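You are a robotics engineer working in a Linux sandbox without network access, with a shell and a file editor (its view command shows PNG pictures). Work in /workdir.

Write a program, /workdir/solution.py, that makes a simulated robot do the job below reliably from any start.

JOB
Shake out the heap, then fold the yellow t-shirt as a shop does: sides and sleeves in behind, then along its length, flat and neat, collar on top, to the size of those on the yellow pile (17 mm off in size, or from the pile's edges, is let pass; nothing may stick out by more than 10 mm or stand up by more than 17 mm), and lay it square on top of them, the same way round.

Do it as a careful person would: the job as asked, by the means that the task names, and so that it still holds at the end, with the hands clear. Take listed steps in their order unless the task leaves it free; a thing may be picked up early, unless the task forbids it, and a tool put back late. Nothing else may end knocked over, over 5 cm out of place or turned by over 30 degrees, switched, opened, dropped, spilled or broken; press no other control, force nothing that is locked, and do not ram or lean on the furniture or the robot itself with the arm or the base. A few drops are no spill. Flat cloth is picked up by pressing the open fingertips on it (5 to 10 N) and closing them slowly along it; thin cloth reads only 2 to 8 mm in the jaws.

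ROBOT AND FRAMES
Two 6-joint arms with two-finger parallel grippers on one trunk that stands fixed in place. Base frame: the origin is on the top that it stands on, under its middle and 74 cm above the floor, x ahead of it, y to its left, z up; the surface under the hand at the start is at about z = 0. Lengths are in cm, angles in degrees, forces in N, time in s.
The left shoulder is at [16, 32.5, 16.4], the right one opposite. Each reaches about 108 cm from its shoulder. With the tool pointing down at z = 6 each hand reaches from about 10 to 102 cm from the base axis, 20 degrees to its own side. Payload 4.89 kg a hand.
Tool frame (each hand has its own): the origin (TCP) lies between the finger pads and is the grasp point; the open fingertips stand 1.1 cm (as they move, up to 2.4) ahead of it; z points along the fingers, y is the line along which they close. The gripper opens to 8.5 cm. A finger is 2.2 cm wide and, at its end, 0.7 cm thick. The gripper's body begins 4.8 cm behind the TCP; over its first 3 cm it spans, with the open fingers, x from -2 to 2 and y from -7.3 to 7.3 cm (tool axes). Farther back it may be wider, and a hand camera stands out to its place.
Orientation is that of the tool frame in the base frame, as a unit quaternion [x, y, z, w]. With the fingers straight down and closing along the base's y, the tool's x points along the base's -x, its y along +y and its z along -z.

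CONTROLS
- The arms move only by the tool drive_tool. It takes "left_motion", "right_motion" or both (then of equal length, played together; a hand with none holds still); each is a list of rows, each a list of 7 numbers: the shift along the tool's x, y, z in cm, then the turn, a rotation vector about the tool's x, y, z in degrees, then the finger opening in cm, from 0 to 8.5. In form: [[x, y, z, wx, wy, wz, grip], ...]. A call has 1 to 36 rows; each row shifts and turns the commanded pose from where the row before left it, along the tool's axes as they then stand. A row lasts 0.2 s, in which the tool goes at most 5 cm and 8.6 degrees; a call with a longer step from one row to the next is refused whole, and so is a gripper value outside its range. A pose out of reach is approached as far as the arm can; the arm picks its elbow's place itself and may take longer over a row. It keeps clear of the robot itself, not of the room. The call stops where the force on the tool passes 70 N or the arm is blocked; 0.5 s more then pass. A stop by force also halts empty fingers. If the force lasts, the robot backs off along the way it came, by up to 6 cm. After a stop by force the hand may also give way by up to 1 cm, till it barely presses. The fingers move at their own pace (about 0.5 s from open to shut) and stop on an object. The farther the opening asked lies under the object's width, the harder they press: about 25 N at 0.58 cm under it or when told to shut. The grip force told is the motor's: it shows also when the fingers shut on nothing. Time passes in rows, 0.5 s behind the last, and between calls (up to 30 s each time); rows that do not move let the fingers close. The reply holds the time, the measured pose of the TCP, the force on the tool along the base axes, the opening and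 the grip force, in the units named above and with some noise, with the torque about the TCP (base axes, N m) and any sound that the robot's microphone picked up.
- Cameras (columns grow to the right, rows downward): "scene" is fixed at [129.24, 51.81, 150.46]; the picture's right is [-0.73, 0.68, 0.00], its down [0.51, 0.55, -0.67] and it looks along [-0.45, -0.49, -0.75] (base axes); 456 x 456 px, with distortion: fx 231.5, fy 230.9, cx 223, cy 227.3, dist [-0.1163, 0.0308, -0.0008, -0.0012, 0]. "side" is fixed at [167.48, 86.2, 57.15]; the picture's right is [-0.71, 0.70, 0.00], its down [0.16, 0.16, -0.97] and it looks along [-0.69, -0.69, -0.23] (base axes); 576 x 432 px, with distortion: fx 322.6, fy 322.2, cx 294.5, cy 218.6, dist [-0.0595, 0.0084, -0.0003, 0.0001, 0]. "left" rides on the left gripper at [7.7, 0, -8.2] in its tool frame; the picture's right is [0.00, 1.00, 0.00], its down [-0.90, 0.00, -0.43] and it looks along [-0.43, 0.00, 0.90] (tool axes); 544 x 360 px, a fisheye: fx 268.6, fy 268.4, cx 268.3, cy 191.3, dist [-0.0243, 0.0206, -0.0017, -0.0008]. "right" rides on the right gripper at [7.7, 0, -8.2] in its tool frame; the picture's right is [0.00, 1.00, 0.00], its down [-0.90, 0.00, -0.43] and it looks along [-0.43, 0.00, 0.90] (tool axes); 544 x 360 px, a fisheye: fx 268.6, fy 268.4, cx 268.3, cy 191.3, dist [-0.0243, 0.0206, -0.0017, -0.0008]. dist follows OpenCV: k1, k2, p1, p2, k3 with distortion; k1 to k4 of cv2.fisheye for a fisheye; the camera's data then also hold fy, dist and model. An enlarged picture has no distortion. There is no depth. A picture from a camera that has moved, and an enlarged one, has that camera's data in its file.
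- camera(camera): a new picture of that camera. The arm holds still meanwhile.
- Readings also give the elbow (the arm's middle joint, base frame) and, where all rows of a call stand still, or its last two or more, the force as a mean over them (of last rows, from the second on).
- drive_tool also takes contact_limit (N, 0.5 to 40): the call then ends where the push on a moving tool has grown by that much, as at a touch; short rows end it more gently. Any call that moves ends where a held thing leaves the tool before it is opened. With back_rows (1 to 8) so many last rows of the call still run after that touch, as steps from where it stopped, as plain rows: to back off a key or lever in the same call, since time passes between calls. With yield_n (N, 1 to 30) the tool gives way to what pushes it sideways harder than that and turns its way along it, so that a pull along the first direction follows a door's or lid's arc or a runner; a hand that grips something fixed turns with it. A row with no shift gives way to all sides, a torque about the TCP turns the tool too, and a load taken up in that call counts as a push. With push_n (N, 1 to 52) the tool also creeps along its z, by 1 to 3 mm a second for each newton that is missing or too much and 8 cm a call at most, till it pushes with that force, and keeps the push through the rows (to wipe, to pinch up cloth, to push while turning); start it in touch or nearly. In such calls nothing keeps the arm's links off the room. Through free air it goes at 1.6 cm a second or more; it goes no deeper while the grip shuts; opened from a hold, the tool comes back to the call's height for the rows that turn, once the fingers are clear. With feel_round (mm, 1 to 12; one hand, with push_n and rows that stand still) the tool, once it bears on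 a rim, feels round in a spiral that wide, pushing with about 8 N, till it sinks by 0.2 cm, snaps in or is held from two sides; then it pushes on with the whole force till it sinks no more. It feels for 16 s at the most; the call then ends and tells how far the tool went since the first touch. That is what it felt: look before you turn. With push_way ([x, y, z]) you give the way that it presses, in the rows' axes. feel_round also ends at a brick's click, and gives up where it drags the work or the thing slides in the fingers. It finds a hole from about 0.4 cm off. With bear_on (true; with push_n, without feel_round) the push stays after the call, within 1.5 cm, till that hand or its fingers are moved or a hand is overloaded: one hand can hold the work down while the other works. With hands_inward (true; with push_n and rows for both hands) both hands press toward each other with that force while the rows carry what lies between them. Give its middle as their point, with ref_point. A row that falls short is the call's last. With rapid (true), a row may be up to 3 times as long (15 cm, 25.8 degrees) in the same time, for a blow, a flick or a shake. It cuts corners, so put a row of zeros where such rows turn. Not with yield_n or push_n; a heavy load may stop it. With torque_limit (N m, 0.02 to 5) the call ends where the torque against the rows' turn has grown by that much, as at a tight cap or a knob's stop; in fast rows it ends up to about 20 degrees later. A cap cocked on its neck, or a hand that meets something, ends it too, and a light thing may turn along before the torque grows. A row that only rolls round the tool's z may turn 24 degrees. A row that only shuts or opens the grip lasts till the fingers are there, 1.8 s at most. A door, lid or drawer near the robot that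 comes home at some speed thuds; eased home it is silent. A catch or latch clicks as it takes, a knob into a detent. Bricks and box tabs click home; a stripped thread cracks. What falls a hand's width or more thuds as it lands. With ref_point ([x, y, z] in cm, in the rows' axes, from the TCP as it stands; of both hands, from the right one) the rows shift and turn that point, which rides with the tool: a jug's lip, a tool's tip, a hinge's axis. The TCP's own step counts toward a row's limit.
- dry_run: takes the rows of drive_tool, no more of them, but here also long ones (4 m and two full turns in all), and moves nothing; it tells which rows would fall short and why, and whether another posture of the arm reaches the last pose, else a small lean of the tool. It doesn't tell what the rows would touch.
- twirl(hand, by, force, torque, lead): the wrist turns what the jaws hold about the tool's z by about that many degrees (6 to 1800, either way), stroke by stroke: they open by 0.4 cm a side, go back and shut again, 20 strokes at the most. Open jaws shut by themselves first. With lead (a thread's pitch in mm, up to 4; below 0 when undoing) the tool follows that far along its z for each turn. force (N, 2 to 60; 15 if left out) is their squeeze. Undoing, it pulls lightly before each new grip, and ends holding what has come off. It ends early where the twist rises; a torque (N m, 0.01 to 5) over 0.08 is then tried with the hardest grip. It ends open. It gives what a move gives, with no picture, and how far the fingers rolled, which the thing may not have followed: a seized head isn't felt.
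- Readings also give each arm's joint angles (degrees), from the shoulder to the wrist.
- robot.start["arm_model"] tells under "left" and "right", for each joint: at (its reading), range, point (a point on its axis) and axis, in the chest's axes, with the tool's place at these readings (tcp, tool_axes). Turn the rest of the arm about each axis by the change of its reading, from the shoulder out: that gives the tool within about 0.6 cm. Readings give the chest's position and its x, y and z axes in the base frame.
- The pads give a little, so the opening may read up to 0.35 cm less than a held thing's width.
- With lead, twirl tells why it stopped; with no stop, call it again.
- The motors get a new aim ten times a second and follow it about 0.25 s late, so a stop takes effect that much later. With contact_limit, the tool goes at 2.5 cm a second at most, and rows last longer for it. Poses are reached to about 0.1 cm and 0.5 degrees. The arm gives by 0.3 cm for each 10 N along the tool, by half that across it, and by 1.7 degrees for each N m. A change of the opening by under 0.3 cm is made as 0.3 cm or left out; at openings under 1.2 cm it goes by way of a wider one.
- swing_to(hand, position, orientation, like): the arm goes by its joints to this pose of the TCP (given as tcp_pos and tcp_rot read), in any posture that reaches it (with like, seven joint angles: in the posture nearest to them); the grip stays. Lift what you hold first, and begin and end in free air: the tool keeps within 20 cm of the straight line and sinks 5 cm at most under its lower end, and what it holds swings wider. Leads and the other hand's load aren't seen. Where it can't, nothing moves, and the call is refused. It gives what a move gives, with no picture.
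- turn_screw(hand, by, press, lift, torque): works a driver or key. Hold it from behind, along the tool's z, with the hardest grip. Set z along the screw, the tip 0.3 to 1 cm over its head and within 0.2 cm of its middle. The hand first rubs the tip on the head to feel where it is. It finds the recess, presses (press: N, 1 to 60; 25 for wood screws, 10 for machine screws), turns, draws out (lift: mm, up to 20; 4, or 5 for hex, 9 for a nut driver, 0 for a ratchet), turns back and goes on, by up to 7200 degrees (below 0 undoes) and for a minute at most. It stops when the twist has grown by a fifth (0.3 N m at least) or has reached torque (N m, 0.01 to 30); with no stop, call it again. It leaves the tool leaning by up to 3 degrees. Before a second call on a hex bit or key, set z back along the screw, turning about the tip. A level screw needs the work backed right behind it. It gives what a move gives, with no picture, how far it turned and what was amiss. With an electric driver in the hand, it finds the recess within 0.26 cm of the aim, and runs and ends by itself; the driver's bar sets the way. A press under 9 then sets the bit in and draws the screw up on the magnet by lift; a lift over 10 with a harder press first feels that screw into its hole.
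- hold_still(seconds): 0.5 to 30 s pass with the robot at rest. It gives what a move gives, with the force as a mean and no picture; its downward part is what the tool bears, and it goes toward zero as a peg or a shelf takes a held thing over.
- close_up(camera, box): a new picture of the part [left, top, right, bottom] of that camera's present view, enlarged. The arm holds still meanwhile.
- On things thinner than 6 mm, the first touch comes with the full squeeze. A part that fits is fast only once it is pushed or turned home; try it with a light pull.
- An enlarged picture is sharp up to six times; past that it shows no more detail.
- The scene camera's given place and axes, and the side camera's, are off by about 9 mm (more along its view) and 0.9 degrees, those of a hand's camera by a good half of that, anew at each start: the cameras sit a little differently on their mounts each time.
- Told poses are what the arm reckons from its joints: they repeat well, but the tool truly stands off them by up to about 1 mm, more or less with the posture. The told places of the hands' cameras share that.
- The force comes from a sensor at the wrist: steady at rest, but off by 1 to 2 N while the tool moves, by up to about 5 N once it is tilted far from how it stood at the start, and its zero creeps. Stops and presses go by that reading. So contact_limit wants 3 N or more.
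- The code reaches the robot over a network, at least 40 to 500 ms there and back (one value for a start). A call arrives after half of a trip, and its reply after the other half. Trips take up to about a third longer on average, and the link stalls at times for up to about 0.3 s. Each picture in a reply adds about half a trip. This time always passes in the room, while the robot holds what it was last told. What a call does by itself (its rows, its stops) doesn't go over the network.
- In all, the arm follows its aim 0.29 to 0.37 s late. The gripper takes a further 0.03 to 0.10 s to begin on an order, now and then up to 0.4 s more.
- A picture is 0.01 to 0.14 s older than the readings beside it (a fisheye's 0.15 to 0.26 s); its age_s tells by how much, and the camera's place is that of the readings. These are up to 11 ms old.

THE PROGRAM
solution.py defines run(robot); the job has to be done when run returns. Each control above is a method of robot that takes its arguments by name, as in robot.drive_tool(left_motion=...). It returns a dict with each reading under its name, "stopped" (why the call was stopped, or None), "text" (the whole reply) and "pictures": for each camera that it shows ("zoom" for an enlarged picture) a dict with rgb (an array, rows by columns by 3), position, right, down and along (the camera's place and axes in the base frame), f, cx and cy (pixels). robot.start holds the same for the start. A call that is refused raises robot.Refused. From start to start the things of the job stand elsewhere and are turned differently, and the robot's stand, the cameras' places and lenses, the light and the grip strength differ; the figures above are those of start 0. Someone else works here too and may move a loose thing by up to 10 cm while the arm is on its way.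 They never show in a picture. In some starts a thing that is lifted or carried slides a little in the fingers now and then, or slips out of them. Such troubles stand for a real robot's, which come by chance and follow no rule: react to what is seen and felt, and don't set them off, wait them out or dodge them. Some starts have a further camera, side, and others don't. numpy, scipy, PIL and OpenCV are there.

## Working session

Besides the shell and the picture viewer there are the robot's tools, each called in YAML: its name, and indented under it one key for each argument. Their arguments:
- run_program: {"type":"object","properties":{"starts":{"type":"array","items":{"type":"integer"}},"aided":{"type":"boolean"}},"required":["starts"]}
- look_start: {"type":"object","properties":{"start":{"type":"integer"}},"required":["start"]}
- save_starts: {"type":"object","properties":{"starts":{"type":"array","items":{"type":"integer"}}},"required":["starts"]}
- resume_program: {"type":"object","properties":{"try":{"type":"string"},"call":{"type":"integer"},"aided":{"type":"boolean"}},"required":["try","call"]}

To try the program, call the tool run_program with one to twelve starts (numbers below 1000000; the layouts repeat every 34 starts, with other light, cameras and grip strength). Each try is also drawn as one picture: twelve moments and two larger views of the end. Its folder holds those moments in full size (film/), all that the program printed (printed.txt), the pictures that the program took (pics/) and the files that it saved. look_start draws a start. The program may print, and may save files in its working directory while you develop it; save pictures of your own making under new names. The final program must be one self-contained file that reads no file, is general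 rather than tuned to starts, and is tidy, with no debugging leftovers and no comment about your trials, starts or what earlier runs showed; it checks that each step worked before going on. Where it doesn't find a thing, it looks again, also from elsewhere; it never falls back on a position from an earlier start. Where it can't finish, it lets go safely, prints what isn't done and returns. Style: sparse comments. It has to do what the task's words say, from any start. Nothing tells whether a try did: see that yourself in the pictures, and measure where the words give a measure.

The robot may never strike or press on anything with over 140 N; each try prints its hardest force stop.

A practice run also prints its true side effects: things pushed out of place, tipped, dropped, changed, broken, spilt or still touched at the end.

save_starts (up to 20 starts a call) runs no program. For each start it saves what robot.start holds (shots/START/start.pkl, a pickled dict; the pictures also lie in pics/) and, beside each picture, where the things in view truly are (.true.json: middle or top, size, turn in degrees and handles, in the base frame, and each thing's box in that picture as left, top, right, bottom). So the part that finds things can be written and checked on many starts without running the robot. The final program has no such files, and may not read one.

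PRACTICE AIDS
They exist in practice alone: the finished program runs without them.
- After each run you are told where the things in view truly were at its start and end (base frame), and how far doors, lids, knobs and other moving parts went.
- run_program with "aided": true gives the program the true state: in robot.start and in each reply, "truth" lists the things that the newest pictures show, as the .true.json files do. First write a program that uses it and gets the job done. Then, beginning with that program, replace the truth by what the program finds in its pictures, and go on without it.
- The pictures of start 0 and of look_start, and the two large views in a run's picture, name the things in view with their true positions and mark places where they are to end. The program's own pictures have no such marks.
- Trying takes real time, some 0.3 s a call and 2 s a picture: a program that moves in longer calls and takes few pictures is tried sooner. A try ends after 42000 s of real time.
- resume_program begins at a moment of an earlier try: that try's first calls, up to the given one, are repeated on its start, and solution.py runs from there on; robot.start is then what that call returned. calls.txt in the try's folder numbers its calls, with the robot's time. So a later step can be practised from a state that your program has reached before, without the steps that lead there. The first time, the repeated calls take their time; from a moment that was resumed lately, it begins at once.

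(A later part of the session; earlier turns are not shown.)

```bash
cd /workdir; cat src/i_eyes.py
```

```text
# ---------------------------------------------------------------- looking

SURVEY = [pose((48, 26), 50, 0, 8.5, (8, 0)), pose((42, 26), 48, -75, 8.5, (3, -10)),
          pose((22, 18), 48, 0, 8.5, (45, 0)), pose((45, 25), 45, 70, 8.5, (3, 8))]
MIRROR = np.array([1, -1, 1, -1, 1, -1, 1])


class Eyes:
    """The two hand cameras."""

    def __init__(self, rig):
        self.rig, self.errors, self.table = rig, np.zeros((2, 6)), None
        self.lenses = [View(rig.robot.start["pictures"][hand]) for hand in HANDS]
        rot = rotations(rig.state[0])
        self.mount_place, self.mount_axes = (self.lenses[0].place - rig.state[0, :3]) @ rot, self.lenses[0].axes @ rot

    def shoot(self, i, around=None):
        if around is None:
            reply = self.rig.robot.camera(camera=HANDS[i])
        else:
            spots = self._pixels(i, self.rig.state[i], around)
            limit = self.lenses[i].clear.shape[::-1]
            box = np.clip([spots.min(0), spots.max(0)], 0, limit).round().astype(int)
            reply = self.rig.robot.close_up(camera=HANDS[i], box=box.ravel().tolist())
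        view = View(reply["pictures"][HANDS[i] if around is None else "zoom"], i)
        view.hide(*blockers(self.rig.arms, self.rig.state, i))
        view.remount(self.errors[i])
        keep(TAG[0], dict(pic=reply["pictures"][HANDS[i] if around is None else "zoom"], state=self.rig.state.copy(), truth=reply.get("truth"), cam=HANDS[i], errors=self.errors))  # dev
        tell(reply)  # dev
        return view

    def survey(self, rise=0.0):
        views = []
        for state in SURVEY:
            state = changed(state, (0, -rise, rise))
            self.rig.travel(state, state * MIRROR)
            self.rig.settle()
            views += [self.shoot(0), self.shoot(1)]
        self.errors = calibrate(views)
        return views

    def _camera(self, states):
        rots = rotations(states)
        return states[..., :3] + rots @ self.mount_place, self.mount_axes @ rots.swapaxes(-1, -2)

    def _pixels(self, i, states, points):
        places, axes = self._camera(states)
        return self.lenses[i].project((points - places[..., None, :]) @ axes.swapaxes(-1, -2))

    def _vantage(self, points, distance, earlier, apart):
        """The hand, and the states of both, for a good view of the points from above and not as the earlier ones."""
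        rig, count, middle, best = self.rig, 400, points.mean(0), (np.inf,)
        for i in (0, 1):
            states = np.zeros((count, 2, 7))
            yaws = rig.random.uniform(-np.pi, np.pi, count)
            states[:, i, 3], states[..., 6] = np.degrees(yaws), 8.5
            states[:, i, 4:6] = 14 * np.c_[np.cos(yaws), np.sin(yaws)] + rig.random.normal(0, 14, (count, 2))
            places, axes = self._camera(states[:, i])
            sights = unit(axes[:, 2] - 0.21 * axes[:, 1])
            farther = rig.random.uniform(0.85, 1.15, (count, 1))
            states[:, i, :3] = middle - distance * farther * sights - places
            costs = (1 + sights[:, 2]) * 30 + 10 * (farther[:, 0] - 1) ** 2
            costs += np.linalg.norm(states[:, i, :3] - rig.state[i, :3], axis=1) / 50
            costs += np.abs([rig.unwound(i, state)[3] - rig.state[i, 3] for state in states[:, i]]) / 90
            for view in earlier:
                costs += np.maximum(0, apart - np.degrees(np.arccos(sights @ unit(middle - view.place)))) ** 2 / 10
            spots = self._pixels(i, states[:, i], points)
            outside = ((spots < 5) | (spots > np.array(self.lenses[i].clear.shape[::-1]) - 5)).any(-1)
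            eyes = self._camera(states[:, i])[0][:, None] + 0 * points
            lines = np.stack([eyes + unit(points - eyes), points + 0 * eyes], -2)
            for k, parked in enumerate(self._parking(1 - i)):
                states[:, 1 - i] = parked
                links, radii = blockers(rig.arms, states, i)
                hidden = outside | (segment_gaps(lines, links) < radii).any(-1)
                total = costs + 40 * hidden.mean(1) + 3 * strain(rig.room(states)) + 0.7 * (k > 0)
                total += np.maximum(0, -15 - MAP.sample(self.table, states[..., :2])).sum(1)
                best = min(best, (total.min(), i, states[total.argmin()].copy()), key=lambda entry: entry[0])
        return best[1:]

    def _parking(self, i):
        state, arm = self.rig.state[i], self.rig.arms[i]
        ways = [way * np.sign(arm.base[1]) for way in (-50, 0, 50, 110)]
        return [changed(state, z=max(state[2], 20), grip=8.5)] + [pose(arm.base[:2] + 36 * heading(way), 30, way, 8.5) for way in ways]

    def look(self, centre, z, radius, distance, apart=18.0, enlarged=True):
        """Two views of that disc, from directions that many degrees apart."""
        points = np.array([at(centre + radius * share * heading(way), z) for share in (0.5, 1) for way in range(0, 360, 30)])
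        points = points[enlarged | (MAP.sample(self.table, points[:, :2]) > -2)]
        views = []
        for _ in range(6):
            i, states = self._vantage(points, distance, views, apart)
            try:
                self.rig.travel(*states)
            except Trouble as trouble:
                print("Looking from elsewhere:", trouble)
                continue
            self.rig.settle()
            views.append(self.shoot(i, points if enlarged else None))
            if len(views) == 2:
                return views
        raise Trouble("the cameras cannot be brought over the work")


class Shape:
    """The outline of one yellow thing on a level plane, and the middle of its print's red part (None if unseen)."""

    def __init__(self, views, centre, z, table, shunned, border=-0.5):
        self.grid = grid = Grid(centre, 45, 0.2)
        xy = grid.points()[..., :2]
        allowed = (MAP.sample(table, xy) > 0) & (MAP.sample(shunned, xy) < 0.5)
        seen, yellow, patches, red = zip(*(self._layers(*view.flat(grid, z), allowed) for view in views))
        pieces = grid.pieces(grid.close(votes(yellow, seen) > 0.99, -0.35), 100)
        if not pieces:
            raise Trouble("nothing yellow is seen there")
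        self.mask = ndimage.binary_fill_holes(pieces[0])
        self.depth, self.rim, self.inner = grid.depth(self.mask), grid.outline(self.mask), xy[self.mask][::7]
        self.area, self.centre = self.mask.sum() * grid.cell ** 2, self.inner.mean(0)
        within = grid.grow(grid.fill(hull(self.rim)), -border)
        reds = grid.pieces((votes(red, seen) > 0.4) & within, 5)
        self.red = xy[reds[0]].mean(0) if reds else None
        self.printed = xy[reds[0] | (votes(patches, seen) > 0.4) & within & grid.grow(reds[0], 8)].mean(0) if reds else None
        self.reds = [(xy[r].mean(0).round(1).tolist(), round(r.sum() * 0.04, 1)) for r in reds]  # dev
        self.cut = (grid.sample(grid.depth(np.any(seen, axis=0)), self.rim) < 0.7).mean()
        self.known = grid.depth(np.any(seen, axis=0) & allowed)

    def _layers(self, rgb, seen, allowed):
        grid = self.grid
        yellow, red = colours(rgb, seen & allowed)
        yellow = grid.close(yellow & seen & allowed, 0.3)
        shade = grey(rgb)
        busy = (grid.blur((shade - grid.blur(shade, 0.5)) ** 2, 0.6) > 0.075 ** 2) & seen & allowed & ~yellow
        patches, red = (grid.close(grid.close(layer, 0.4), -thin) for layer, thin in ((busy, 0.9), (busy & red, 0.5)))
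        return seen, ndimage.binary_fill_holes(yellow), patches, red

    def red_side(self, frame):
        """How far the print's red part lies toward v, from the print's middle and the shirt's; 0 without a print."""
        return 0.0 if self.red is None else frame.uv(2 * self.red - self.printed)[1]

    def inside(self, point, depth):
        """The nearest spot that lies that deep in the cloth."""
        deep = self.grid.points()[self.depth >= depth][:, :2]
        return deep[np.linalg.norm(deep - point, axis=1).argmin()]

    def hem(self, halves=(HALF_WIDTH, HALF_WIDTH), reach=13.0, angles=range(0, 360, 10)):
        """The frame in which the hem and the ends of the two sides fit the outline best, and their mean miss."""
        marks = np.array([(LENGTH, v) for v in np.linspace(1.5 - halves[1], halves[0] - 1.5, 12)]
                         + [(LENGTH - u, v) for u in np.linspace(2, reach, 8) for v in (halves[0], -halves[1])])

        def misses(guess):
            spots = Frame(guess[:2], guess[2]).xy(marks - [LENGTH, 0])
            return self.grid.sample(self.depth, spots) - 0.85 * np.clip(self.grid.sample(self.known, spots), -5, 0)

        def miss(guess):
            printed = self.red is not None and (self.red - guess[:2]) @ heading(guess[2]) > -10
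            return np.minimum(np.abs(misses(guess)), 2.5).mean() + printed

        guesses = []
        for angle in angles:
            u, v = Frame((0, 0), angle).uv(self.inner).T
            band = v[u > u.max() - 10]
            guesses.append([*Frame((0, 0), angle).xy((u.max() - 1, (band.min() + band.max() - halves[0] + halves[1]) / 2)), angle])
        fits = [least_squares(misses, guess, loss="cauchy", f_scale=0.5, x_scale=[1, 1, 4], diff_step=1e-3).x for guess in sorted(guesses, key=miss)[:6]]
        best = min(fits, key=miss)
        return Frame(best[:2] - LENGTH * heading(best[2]), best[2]), miss(best)

    def edge(self, frame, side, low, high):
        """How far out the outline runs on that side, at each cm between the two u."""
        u, v = frame.uv(self.rim).T
        return np.array([np.max(side * v[np.abs(u - spot) < 0.5], initial=0.0) for spot in np.arange(low, high + 0.1)])

    def lies_flat(self, frame):
        """Whether the shirt lies face down at its full length, with both shoulders and sleeves out."""
        u, v = frame.uv(self.rim).T
        spots = frame.xy(np.concatenate([SHOULDER, SHOULDER * [1, -1]]))
        tucked = (np.minimum(self.grid.sample(self.known, spots) - 0.5, 0) - self.grid.sample(self.depth, spots)).max()
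        log("   tucked", round(tucked, 1), "top", u.min().round(1), "reach", v.max().round(1), v.min().round(1))  # dev
        return self.red is None and u.min() < 2.2 and tucked < 2.5 and min(v.max(), -v.min()) > 17

    def hem_lays_worth(self, frame):
        """How often in a row it is worth laying the shirt out by this hem."""
        u, v = frame.uv(self.rim).T
        log("   armpits", [u[side * v > HALF_WIDTH + 1.5].max(initial=0).round(1) for side in (1, -1)])  # dev
        return 0 if u[np.abs(v) > HALF_WIDTH + 1.5].max(initial=0) > 30 else 4 if u.min() < 2.2 else 2

    def squared(self, frame, sides, width):
        """The frame in which the folded edges lie as they should."""
        u = np.arange(6, 42)
        offsets = np.mean([side * (self.edge(frame, side, u[0], u[-1]) - crease_at(u, width) - 0.15) for side in sides], axis=0)
        slope, offset = np.polyfit(u, offsets, 1)
        return Frame(frame.xy((0, offset)), frame.angle + math.degrees(slope))

    def jut(self, box):
        return box.outside(self.rim).max()

    def hem_corner(self, frame, side, across, depth):
        """The spot that far across the hem and that deep in it."""
        end = self.edge(Frame(frame.origin, frame.angle - 90), 1, -side * across, -side * across)[0]
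        return self.inside(frame.xy((min(end, LENGTH + 1) - depth, side * across)), depth - 0.1)

    def side_grips(self, frame, side):
        """The tip of the sleeve and the corner of the hem on that side, as (u, v)."""
        u, v = frame.uv(self.rim).T
        k = np.argmax(np.where(u < 22, side * v - 0.45 * u, -np.inf))
        tip = np.array([u[k], v[k]])
        sleeve = tip + 1.5 * unit([14, side * 15] - tip)
        hem = (LENGTH - 1.6, side * (np.median(self.edge(frame, side, LENGTH - 4, LENGTH - 2)) - 1.1))
        return frame.uv([self.inside(frame.xy(sleeve), 1.1), self.inside(frame.xy(hem), 0.9)])

    def box(self, angle, exact=False):
        """The rectangle of a folded shirt whose u runs along that angle, about or exactly."""
        frame = Frame(self.centre, angle)
        for _ in range(2):
            reach = int(np.ptp(frame.uv(self.rim)[:, 0]) / 2 - 4)
            left, right = (self.edge(frame, side, -reach, reach) for side in (1, -1))
            middle = (left - right) / 2
            slope, offset = (0.0, np.median(middle[reach:])) if exact else np.polyfit(np.arange(-reach, reach + 1), middle, 1)
            frame = Frame(frame.xy((0, offset)), frame.angle + math.degrees(math.atan(slope)))
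        ahead, behind = (np.percentile(self.edge(Frame(frame.origin, frame.angle - 90), side, -7, 7), 80) for side in (1, -1))
        return Box(frame.xy(((ahead - behind) / 2, 0)), frame.angle, ahead + behind, np.median(left + right))

    def corners(self):
        """The tips of the outline, each with its sharpness."""
        ring = hull(self.rim)
        near = [(np.linalg.norm(self.inner - point, axis=1) < 3.5).sum() * 7 * self.grid.cell ** 2 for point in ring]
        chosen = []
        for k in np.argsort(near):
            if all(dist(ring[k], point) > 5 for point, _ in chosen):
                chosen.append((ring[k], 1 - near[k] / (0.5 * math.pi * 3.5 ** 2)))
        return chosen


def relief(views, grid, heights):
    """The height of each cell, where the weave looks the same in all views."""
    def weave(view, z):
        image = cv2.cvtColor(view.flat(grid, z)[0], cv2.COLOR_RGB2GRAY)
        image = grid.blur(image, 0.08) - grid.blur(image, 0.5)
        return image / np.sqrt(grid.blur(image ** 2, 0.6) + 2.0)

    costs = np.array([grid.blur(np.var([weave(view, z) for view in views], axis=0), 0.7) for z in heights])
    best = np.clip(costs.argmin(0), 1, len(heights) - 2)
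    below, there, above = (np.take_along_axis(costs, best[None] + k, 0)[0] for k in (-1, 0, 1))
    return heights[best] + (heights[1] - heights[0]) * np.clip((below - above) / (2 * (below - 2 * there + above) + 1e-9), -1, 1)


def pile_shape(views, centre, z, table, shunned=False):
    return Shape(views, centre, z, table, shunned | (np.linalg.norm(MAP.points()[..., :2] - centre, axis=-1) > 19), 2.0)


def as_pile(views, centre, table, shunned=False):
    """The folded shirts that the views show there, with the side of their print's red part; None for anything else."""
    heights = relief(views, Grid(centre, 6, 0.1), np.arange(0.5, 14, 0.25))
    top = float(np.median(heights))
    shape = pile_shape(views, centre, top - 0.8, table, shunned)
    middle, sides, angle = cv2.minAreaRect(shape.rim.astype(np.float32))
    log("as_pile", top, np.median(np.abs(heights - top)), shape.area / np.prod(sides), sides, shape.reds, shape.cut)  # dev
    if np.median(np.abs(heights - top)) > 0.4 or shape.area < 0.82 * np.prod(sides) or shape.red is None:
        return None
    angle += 90 * (sides[1] > sides[0])
    box = shape.box(angle + 180 * ((shape.red - middle) @ heading(angle) < 0))
    pile = Box(box.centre, box.angle, box.length + 0.7, box.width + 0.7, top + 0.6)
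    pile.red_side, pile.red = shape.red_side(pile), pile.uv(shape.red)
    log("pile", pile.centre.round(2), np.round([pile.angle, pile.length, pile.width, pile.top, pile.red_side], 2))  # dev
    return pile


class Top:
    """What lies on top of the pile."""

    def __init__(self, views, pile, table):
        grid = Grid(pile.centre, 14, 0.1)
        self.pile, self.shape = pile, pile_shape(views, pile.centre, pile.top + 0.6, table)
        spots = grid.points()[::5, ::5, :2]
        inner = pile.outside(spots) < -2.5
        heights = ndimage.median_filter(relief(views, grid, np.arange(2, 16, 0.25))[::5, ::5], 7)[inner] - pile.top
        self.raised = spots[inner][heights > 0.3]
        self.covered, self.peak = (heights > 0.3).mean(), np.percentile(heights, 99)

    def neat(self):
        """Whether a shirt of the pile's size covers it flatly, within its edges and with the print where theirs is."""
        sides = np.sort(cv2.minAreaRect(self.shape.rim.astype(np.float32))[1])
        fits = self.shape.jut(self.pile) < 1.8 and (np.abs(sides - [self.pile.width, self.pile.length]) < [1.6, 1.9]).all()
        shift = np.inf if self.shape.red is None else np.abs(self.pile.uv(self.shape.red) - self.pile.red + [1.3, 0]).max()
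        log("top covered %.2f peak %.2f jut %.2f" % (self.covered, self.peak, self.shape.jut(self.pile)), sides.round(1), "print", None if self.shape.red is None else (self.pile.uv(self.shape.red) - self.pile.red).round(2), self.shape.reds)  # dev
        return self.covered > 0.85 and self.peak < 4.0 and fits and shift < 2.2

    def grips(self):
        """Spots well within what lies there."""
        goals = self.raised.mean(0) + np.array([(0, 0), (4, 0), (-4, 0), (0, 4), (0, -4)])
        return self.raised[cKDTree(self.raised).query(goals)[1]]
```

```bash
cd /workdir; cat src/k_job.py
```

```text
# ---------------------------------------------------------------- the job

STEPS = ["finding the shirt and the pile", "shaking the shirt out", "folding it", "laying it neatly on the pile"]
PATIENCE = 1600  # seconds after which nothing is begun anew
EDGE_LOSS = 0.5  # an outline comes out this much smaller than the cloth


class Job:
    def __init__(self, robot):
        self.rig = Rig(robot)
        self.eyes, self.hands = Eyes(self.rig), Hands(self.rig)
        self.done, self.layout = 0, None
        self.faults = (Trouble, robot.Refused, ValueError, IndexError, cv2.error)  # the last ones: an outline that fits nothing

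    def has_time(self, needed=0):
        return self.rig.reply["clock"] + needed < PATIENCE

    def find(self):
        """Surveys the table, and tells the pile from the heap."""
        for rise in (0, 5, -4):
            TAG[0] = "survey"  # dev
            try:
                views = self.eyes.survey(rise)
                table = MAP.fill(find_table(views))
                self.eyes.table = MAP.depth(table)
                yellow, others = find_things(views, table)
                yellow.sort(key=lambda mask: -mask.sum())
                centres = [MAP.points()[mask][:, :2].mean(0) for mask in yellow]
                log("yellow", [(c.round(1).tolist(), m.sum() / 4) for c, m in zip(centres, yellow)], "others", [(MAP.points()[m][:, :2].mean(0).round().tolist(), m.sum() / 4) for m in others])  # dev
                for k, centre in enumerate(centres if len(centres) > 1 else []):
                    pile = as_pile(self.look_at_pile(centre, 5.0), centre, self.eyes.table)
                    if pile:
                        self.scene = Scene(self.rig, table, others, pile)
                        self.place, self.radius = centres[k == 0], 22.0
                        return
            except self.faults as trouble:
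                print("Looking again:", trouble)
        raise Trouble("the heap and the yellow pile were not both found")

    def look_at_pile(self, centre, z):
        TAG[0] = "pile" if z == 5 else "final"  # dev
        return self.eyes.look(centre, z, 19.0, 38.0, 28.0)

    def follow_pile(self, shunned=False):
        """Measures the pile anew, which may have been moved."""
        old = self.scene.pile
        centre = old.centre
        for _ in range(3):
            views = self.look_at_pile(centre, 5.0)
            pile = as_pile(views, centre, self.eyes.table, shunned)
            if pile and abs(wrap(pile.angle - old.angle)) < 60 and max(abs(pile.length - old.length), abs(pile.width - old.width)) < 1.2:
                self.scene.set_pile(pile)
                if dist(pile.centre, old.centre) > 2:
                    self.layout = Layout(self.layout.planner)
                return
            centre = pile_shape(views, centre, old.top - 1.4, self.eyes.table, shunned).centre
        if dist(centre, old.centre) > 1.5:
            raise Trouble("the pile is no longer as it was")

    def see_shirt(self):
        """The shirt's outline, looked for farther around where it isn't wholly in view."""
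        TAG[0] = "shirt"  # dev
        pile, shape = self.scene.pile, None
        for wider in (0, 8, 20):
            radius = self.radius + wider
            views = self.eyes.look(self.place, 0.5, radius, min(60.0, 15 + 1.25 * radius), enlarged=wider < 20)
            for view in views:
                view.cover(np.array([at(corner, z) for corner in pile.corners(1.2) for z in (0.0, pile.top)]))
            try:
                shape = Shape(views, self.place, 0.5, self.eyes.table, np.any([~self.scene.table, *self.scene.others], axis=0))
            except Trouble:
                continue
            self.place = shape.centre
            log("shape", shape.centre.round(1), "area", round(shape.area), "cut", round(shape.cut, 3), "red", shape.reds)  # dev
            if shape.cut < 0.02 or wider:
                return shape
        if shape is None:
            raise Trouble("the shirt is not to be seen")
        return shape

    def expect(self, lay, behind):
        self.place, self.radius = lay.end - behind * lay.way, 31.0

    def spread(self):
        """Hangs the shirt by its tips, then by its hem, till it lies flat and face down; gives its outline and frame."""
        shunned, hem_lays, smooth = [], 0, False
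        while self.has_time():
            budget()  # dev
            shape, plan, ready = self.see_shirt(), NO_PLAN, False
            frame, miss = shape.hem(reach=10)
            log("hem", frame.origin.round(1), round(frame.angle, 1), "miss", round(miss, 2), "red side", shape.red_side(frame))  # dev
            if miss < 0.85:
                frame = shape.hem(reach=20, angles=[frame.angle])[0] if miss < 0.6 else frame
                face = -1 if shape.red_side(frame) * self.scene.pile.red_side > 0 else 1
                ready = miss < 0.6 and shape.lies_flat(frame) and self.layout.folding_cost(frame, 400) < 400
                if not (ready and smooth) and hem_lays < shape.hem_lays_worth(frame):
                    plan = self.by_the_hem(shape, frame, face)
            by_hem = plan is not NO_PLAN
            if ready and not by_hem:
                return shape, frame
            if not by_hem:
                plan = self.by_the_tips(shape, shunned)
            hem_lays, smooth, by_tips = hem_lays + 1 if by_hem else 0, False, plan.used.all() and not by_hem
            log("plan", "hem" if by_hem else "tips" if by_tips else "line", round(plan.cost, 1), plan.twists, "lay", plan.outcome.end.round(), round(bearing(plan.outcome.way)), plan.outcome.side, "pinch", plan["pinch"].round(1).tolist())  # dev
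            if self.hands.pinch(plan):
                self.expect(plan.outcome, 13 if by_tips else 20)
                plan.outcome.cost += 2 if by_hem else 8  # a lay that is needed again is then made elsewhere
                self.hands.lay_out(plan, by_hem)
                smooth, self.layout.missed = by_hem and face > 0, []
                shunned = fingertips(plan["lay"][-1])[:, :2] if by_tips else []
            else:
                self.layout.missed.append(fingertips(plan["pinch"][0])[:, :2])
                shunned = self.layout.missed[-1] if by_tips and not len(shunned) else []
        raise Trouble("the shirt does not come to lie flat")

    def by_the_hem(self, shape, frame, face):
        """Plans to hang the shirt by the corners of its hem, with one hand farther in if need be."""
        for insets in ((0, 0), (3, 0), (0, 3)):
            corners = [shape.hem_corner(frame, side, HALF_WIDTH - 1.5 - inset, 1.1) for side, inset in zip((1, -1), insets)]
            options = [(corners[::side], self.layout.folding[side * face]) for side in (1, -1)]
            plan = self.layout.spreading(options, 2.7, HEM_SPAN - sum(insets), FLIPS)
            if plan is not NO_PLAN:
                break
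        return plan

    def by_the_tips(self, shape, shunned):
        """Plans to hang the shirt by two tips that lie far apart and are not the shunned pair, or else by one tip."""
        def merit(pair):
            tips = np.array([tip for tip, _ in pair])
            aside = np.abs((tips - shunned[0]) @ perp(unit(shunned[1] - shunned[0]))).max() if len(shunned) else 0.0
            return dist(*tips) + 4 * (pair[0][1] + pair[1][1]) + 0.6 * aside

        corners = shape.corners()
        for (a, _), (b, _) in sorted(itertools.combinations(corners, 2), key=merit, reverse=True)[:12]:
            if not all(any(dist(tip, spot) < 6 for spot in shunned) for tip in (a, b)):
                tips = [shape.inside(tip, 1.3) for tip in (a, b)]
                plan = self.layout.spreading([(tips[::order], self.layout.opening) for order in (1, -1)], 3.0, SLEEVE_SPAN, TWISTS)
                if plan is not NO_PLAN:
                    return plan
        return self.layout.trailing([shape.inside(tip, 1.3) for tip, _ in corners], 0.0)

    def draw_sleeves_out(self, shape, frame):
        """Draws the shirt to one side and back: the sleeve that trails unrolls its cuff."""
        home, across, middle, miss = frame, self.layout.tug_reach(frame), np.array([LENGTH / 2, 0]), 0.0
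        tugs = [(np.sign(across), across), (-np.sign(across), 0)] if across else []
        for _ in range(4):
            if not tugs:
                break
            side, goal = tugs[0]
            along, aside = [-0.8, goal] - 0.85 * (home.uv(frame.xy(middle)) - middle)
            shift = np.clip([along, side * aside], [-2, 3], [1, 8]) * [1, side]
            plan = self.layout.tug(frame, shape.side_grips(frame, side), shift)
            if plan is NO_PLAN:
                break
            log("tug", shift.round(1), round(plan.cost, 1))  # dev
            if self.hands.pinch(plan):
                self.hands.move(plan["drag"], step=2.5)
                self.hands.release(plan)
                frame, tugs = Frame(frame.xy(shift + [0, side]), frame.angle), tugs[1:]
            self.place, self.radius = frame.xy(middle), 29.0
            shape = self.see_shirt()
            fitted, miss = shape.hem(reach=20, angles=[frame.angle])
            frame = fitted if miss < 0.7 else frame
        if miss >= 0.7:
            raise Trouble("the shirt no longer lies flat")
        return shape, frame

    def fold_sides(self, shape, frame):
        """Folds one side in, then the other; gives the strip's rectangle."""
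        width, halves = self.scene.pile.width, [HALF_WIDTH, HALF_WIDTH]
        half = crease_at(LENGTH - 6, width)
        for k, side in enumerate((1, -1)):
            for attempt in range(4):
                u, v = frame.uv(shape.rim).T
                out = side * v - crease_at(u, width)
                needed = [out[u < 22].max(initial=0) > 2.2, out[u > 30].max(initial=0) > 2.2]
                log("side", side, "frame", frame.origin.round(1), round(frame.angle, 1), "edge", shape.edge(frame, side, 2, 40)[::2].round(1), needed)  # dev
                if not any(needed):
                    break
                if attempt == 3:
                    raise Trouble("a side of the shirt stays out")
                self.place, self.radius = frame.xy((LENGTH / 2, 0)), 28.0
                self.fold_side(shape, frame, side, 1.5 + 0.6 * k, needed)
                shape = self.see_shirt()
                fits = [shape.hem([*halves[:k], reach, *halves[k + 1:]], angles=[frame.angle]) for reach in (half, HALF_WIDTH)]
                frame, miss = min(fits, key=lambda fit: fit[1])
                log("refit", [round(fit[1], 2) for fit in fits])  # dev
                if miss > 1.0:
                    raise Trouble("the shirt has lost its shape")
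            halves[k] = half
            frame = shape.squared(frame, [1, -1][:k + 1], width)
        strip = shape.box(frame.angle)
        log("strip", strip.origin.round(1), np.round([strip.angle, strip.length, strip.width, shape.jut(strip)], 1), (shape.edge(frame, 1, 4, 42) + shape.edge(frame, -1, 4, 42))[::2].round(1))  # dev
        if abs(strip.width + EDGE_LOSS - 2 * crease_at(LENGTH / 2, width)) > 1.4 or abs(strip.length - LENGTH) > 3:
            raise Trouble("the sides are not folded to size")
        return strip

    def fold_side(self, shape, frame, side, level, needed):
        """Folds in the sleeve, the hem's corner or both, as needed; a hand that isn't needed goes along higher up."""
        grips = np.where(np.array(needed)[:, None], shape.side_grips(frame, side), SIDE_GRIPS * [1, side])
        plan = self.layout.side_fold(frame, grips, level)
        if plan is NO_PLAN:
            raise Trouble("a side of the shirt is out of reach")
        plan.used = np.where(frame.uv(plan["pinch"][0, :, :2])[:, 0] > 25, needed[1], needed[0])
        plan.states[:, ~plan.used, 2] += 6
        log("fold", grips.round(1).tolist(), round(plan.cost, 1), plan["pinch"].round(1).tolist(), plan["fold"][-1].round(1).tolist())  # dev
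        if self.hands.pinch(plan):
            self.hands.move(plan["fold"], step=3.5)
            self.hands.release(plan)

    def see_folded(self, box, leeway=7.0):
        """The folded shirt's rectangle, which keeps its direction unless it seems turned by more than the leeway."""
        self.place, self.radius = box.centre, box.length / 2 + 9
        shape = self.see_shirt()
        turned = shape.box(box.angle)
        box = turned if turned.length > 27 or abs(turned.angle - box.angle) > leeway else shape.box(box.angle, exact=True)
        log("box", box.origin.round(1), np.round([box.angle, box.length, box.width, shape.jut(box), turned.angle], 1))  # dev
        return box

    @staticmethod
    def within_reach(plan_for, box, **options):
        """A plan for the folded shirt, with the hands farther in from its sides if need be."""
        plans = (plan_for(box.narrowed(by), **options) for by in (0.0, 1.0, -0.8, 2.5, 4.0))
        return next((plan for plan in plans if plan is not NO_PLAN), NO_PLAN)

    def fold_hem(self, box):
        """Folds the strip's hem up to its collar; gives the folded shirt's rectangle."""
        pile = self.scene.pile
        for depth in (1.1, 2.4, 1.1, 3.0):
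            plan = self.within_reach(self.layout.hem_fold, box, depth=depth)
            if plan is NO_PLAN:
                raise Trouble("the hem is out of reach")
            log("hem fold", round(plan.cost, 1), plan["pinch"].round(1).tolist(), plan["fold"][-1].round(1).tolist())  # dev
            if self.hands.pinch(plan):
                self.hands.move(plan["fold"], step=4)
                self.hands.release(plan)
                box = plan.outcome
                snap(self.rig, at(box.centre, 2), 17, "hemfold")  # dev
            box = self.see_folded(box)
            if box.length < LENGTH - 3:
                break
        if max(abs(box.length + EDGE_LOSS - pile.length), abs(box.width + EDGE_LOSS - pile.width)) > 1.5:
            raise Trouble("the shirt is not folded to size")
        return box

    def tow(self, box):
        plan = self.layout.towing(box)
        if plan is NO_PLAN:
            raise Trouble("the folded shirt is out of reach")
        log("tow", round(plan.cost, 1), plan.outcome.origin.round(1), round(plan.outcome.angle, 1), plan["pinch"].round(1).tolist(), plan["drag"][-1].round(1).tolist())  # dev
        if not self.hands.pinch(plan, -box.axes[0], 0.45):
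            return self.see_folded(box)
        self.hands.move(plan["drag"], step=2.0)
        self.hands.withdraw(plan)
        return self.see_folded(plan.outcome, 0.0)

    def stack(self, box):
        """Lifts the folded shirt and lays it on the pile."""
        self.follow_pile(MAP.fill(box.corners(1.5)))
        bites = [0.15, 0.45, 0.55]
        for _ in range(6):
            plan = self.within_reach(self.layout.placing, box)
            if plan is NO_PLAN:
                box = self.tow(box)
                continue
            log("stack", box.origin.round(1), np.round([box.angle, box.length, box.width], 1), round(plan.cost, 1), plan["pinch"].round(1).tolist(), plan["lay"][-1].round(1).tolist())  # dev
            if self.hands.pinch(plan, -box.axes[0], bites.pop() if bites else 0.15):
                return self.hands.lay_on_pile(plan, self.scene.pile.axes[0])
            box = self.see_folded(box)
        raise Trouble("the folded shirt cannot be picked up")

    def flatten(self):
        for spot in PATS:
            truth_now(self.rig, "before pat %s" % (spot,))  # dev
            for plan in self.layout.patting(*spot):
                log("pat", spot, round(plan.cost, 1), plan.used)  # dev
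                self.hands.pat(plan)

    def see_top(self):
        pile = self.scene.pile
        return Top(self.look_at_pile(pile.centre, pile.top + 2), pile, self.eyes.table)

    def set_down(self):
        """Lays out on the open table what hangs from a hand, and lets go."""
        hanging, plan = self.hands.holding() & (self.rig.state[:, 2] > 9), NO_PLAN
        if hanging.any() and self.layout:
            plan = self.layout.setting_down(hanging.argmax(), self.rig.state[hanging.argmax(), :2])
        if plan is NO_PLAN:
            return self.hands.let_go()
        log("set down", hanging, self.rig.state.round(1).tolist(), plan.outcome.end.round(), round(bearing(plan.outcome.way)))  # dev
        self.expect(plan.outcome, 20)
        self.hands.approach(plan)
        self.hands.lay_down(plan)

    def clear_pile(self):
        """Takes the shirt off the pile if it lies there."""
        for _ in range(4):
            top = self.see_top()
            log("clear pile", top.covered)  # dev
            if top.covered < 0.3:
                return
            plan = self.layout.trailing(top.grips(), top.pile.top + 0.5)
            log("off the pile", round(plan.cost, 1), plan["pinch"].round(1).tolist(), plan.outcome.end.round())  # dev
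            if self.hands.pinch(plan):
                self.expect(plan.outcome, 20)
                self.hands.lay_out(plan)
        raise Trouble("the shirt cannot be taken off the pile")

    def attempt(self):
        self.done = 1
        shape, frame = self.draw_sleeves_out(*self.spread())
        self.layout.shun(frame)
        self.done = 2
        box = self.fold_hem(self.fold_sides(shape, frame))
        self.done = 3
        self.stack(box)
        self.flatten()
        top = self.see_top()
        snap(self.rig, at(self.scene.pile.centre, 7), 17, "end")  # dev
        keep("pilebox", vars(self.scene.pile))  # dev
        if not top.neat():
            raise Trouble("the shirt does not lie neatly on the pile")

    def do(self):
        self.find()
        self.layout = Layout(Planner(self.rig, self.scene))
        for tried in itertools.count():
            try:
                if tried:
                    self.radius = 31.0
                    self.set_down()
                    self.clear_pile()
                return self.attempt()
            except self.faults as trouble:
                log("AGAIN", trouble)  # dev
                if tried == 7 or not self.has_time(350):
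                    raise
                print("Beginning again:", trouble)


def run(robot):
    setup(robot)  # dev
    job = Job(robot)
    try:
        job.do()
        print("The shirt lies folded on the pile.")
    except Budget:  # dev
        log("BUDGET")  # dev
    except job.faults as trouble:
        log("TROUBLE", trouble)  # dev
        print(f"Stopped: {trouble}. Not done: {', '.join(STEPS[job.done:])}.")
        try:
            job.set_down()
        except job.faults:
            job.hands.let_go()
```

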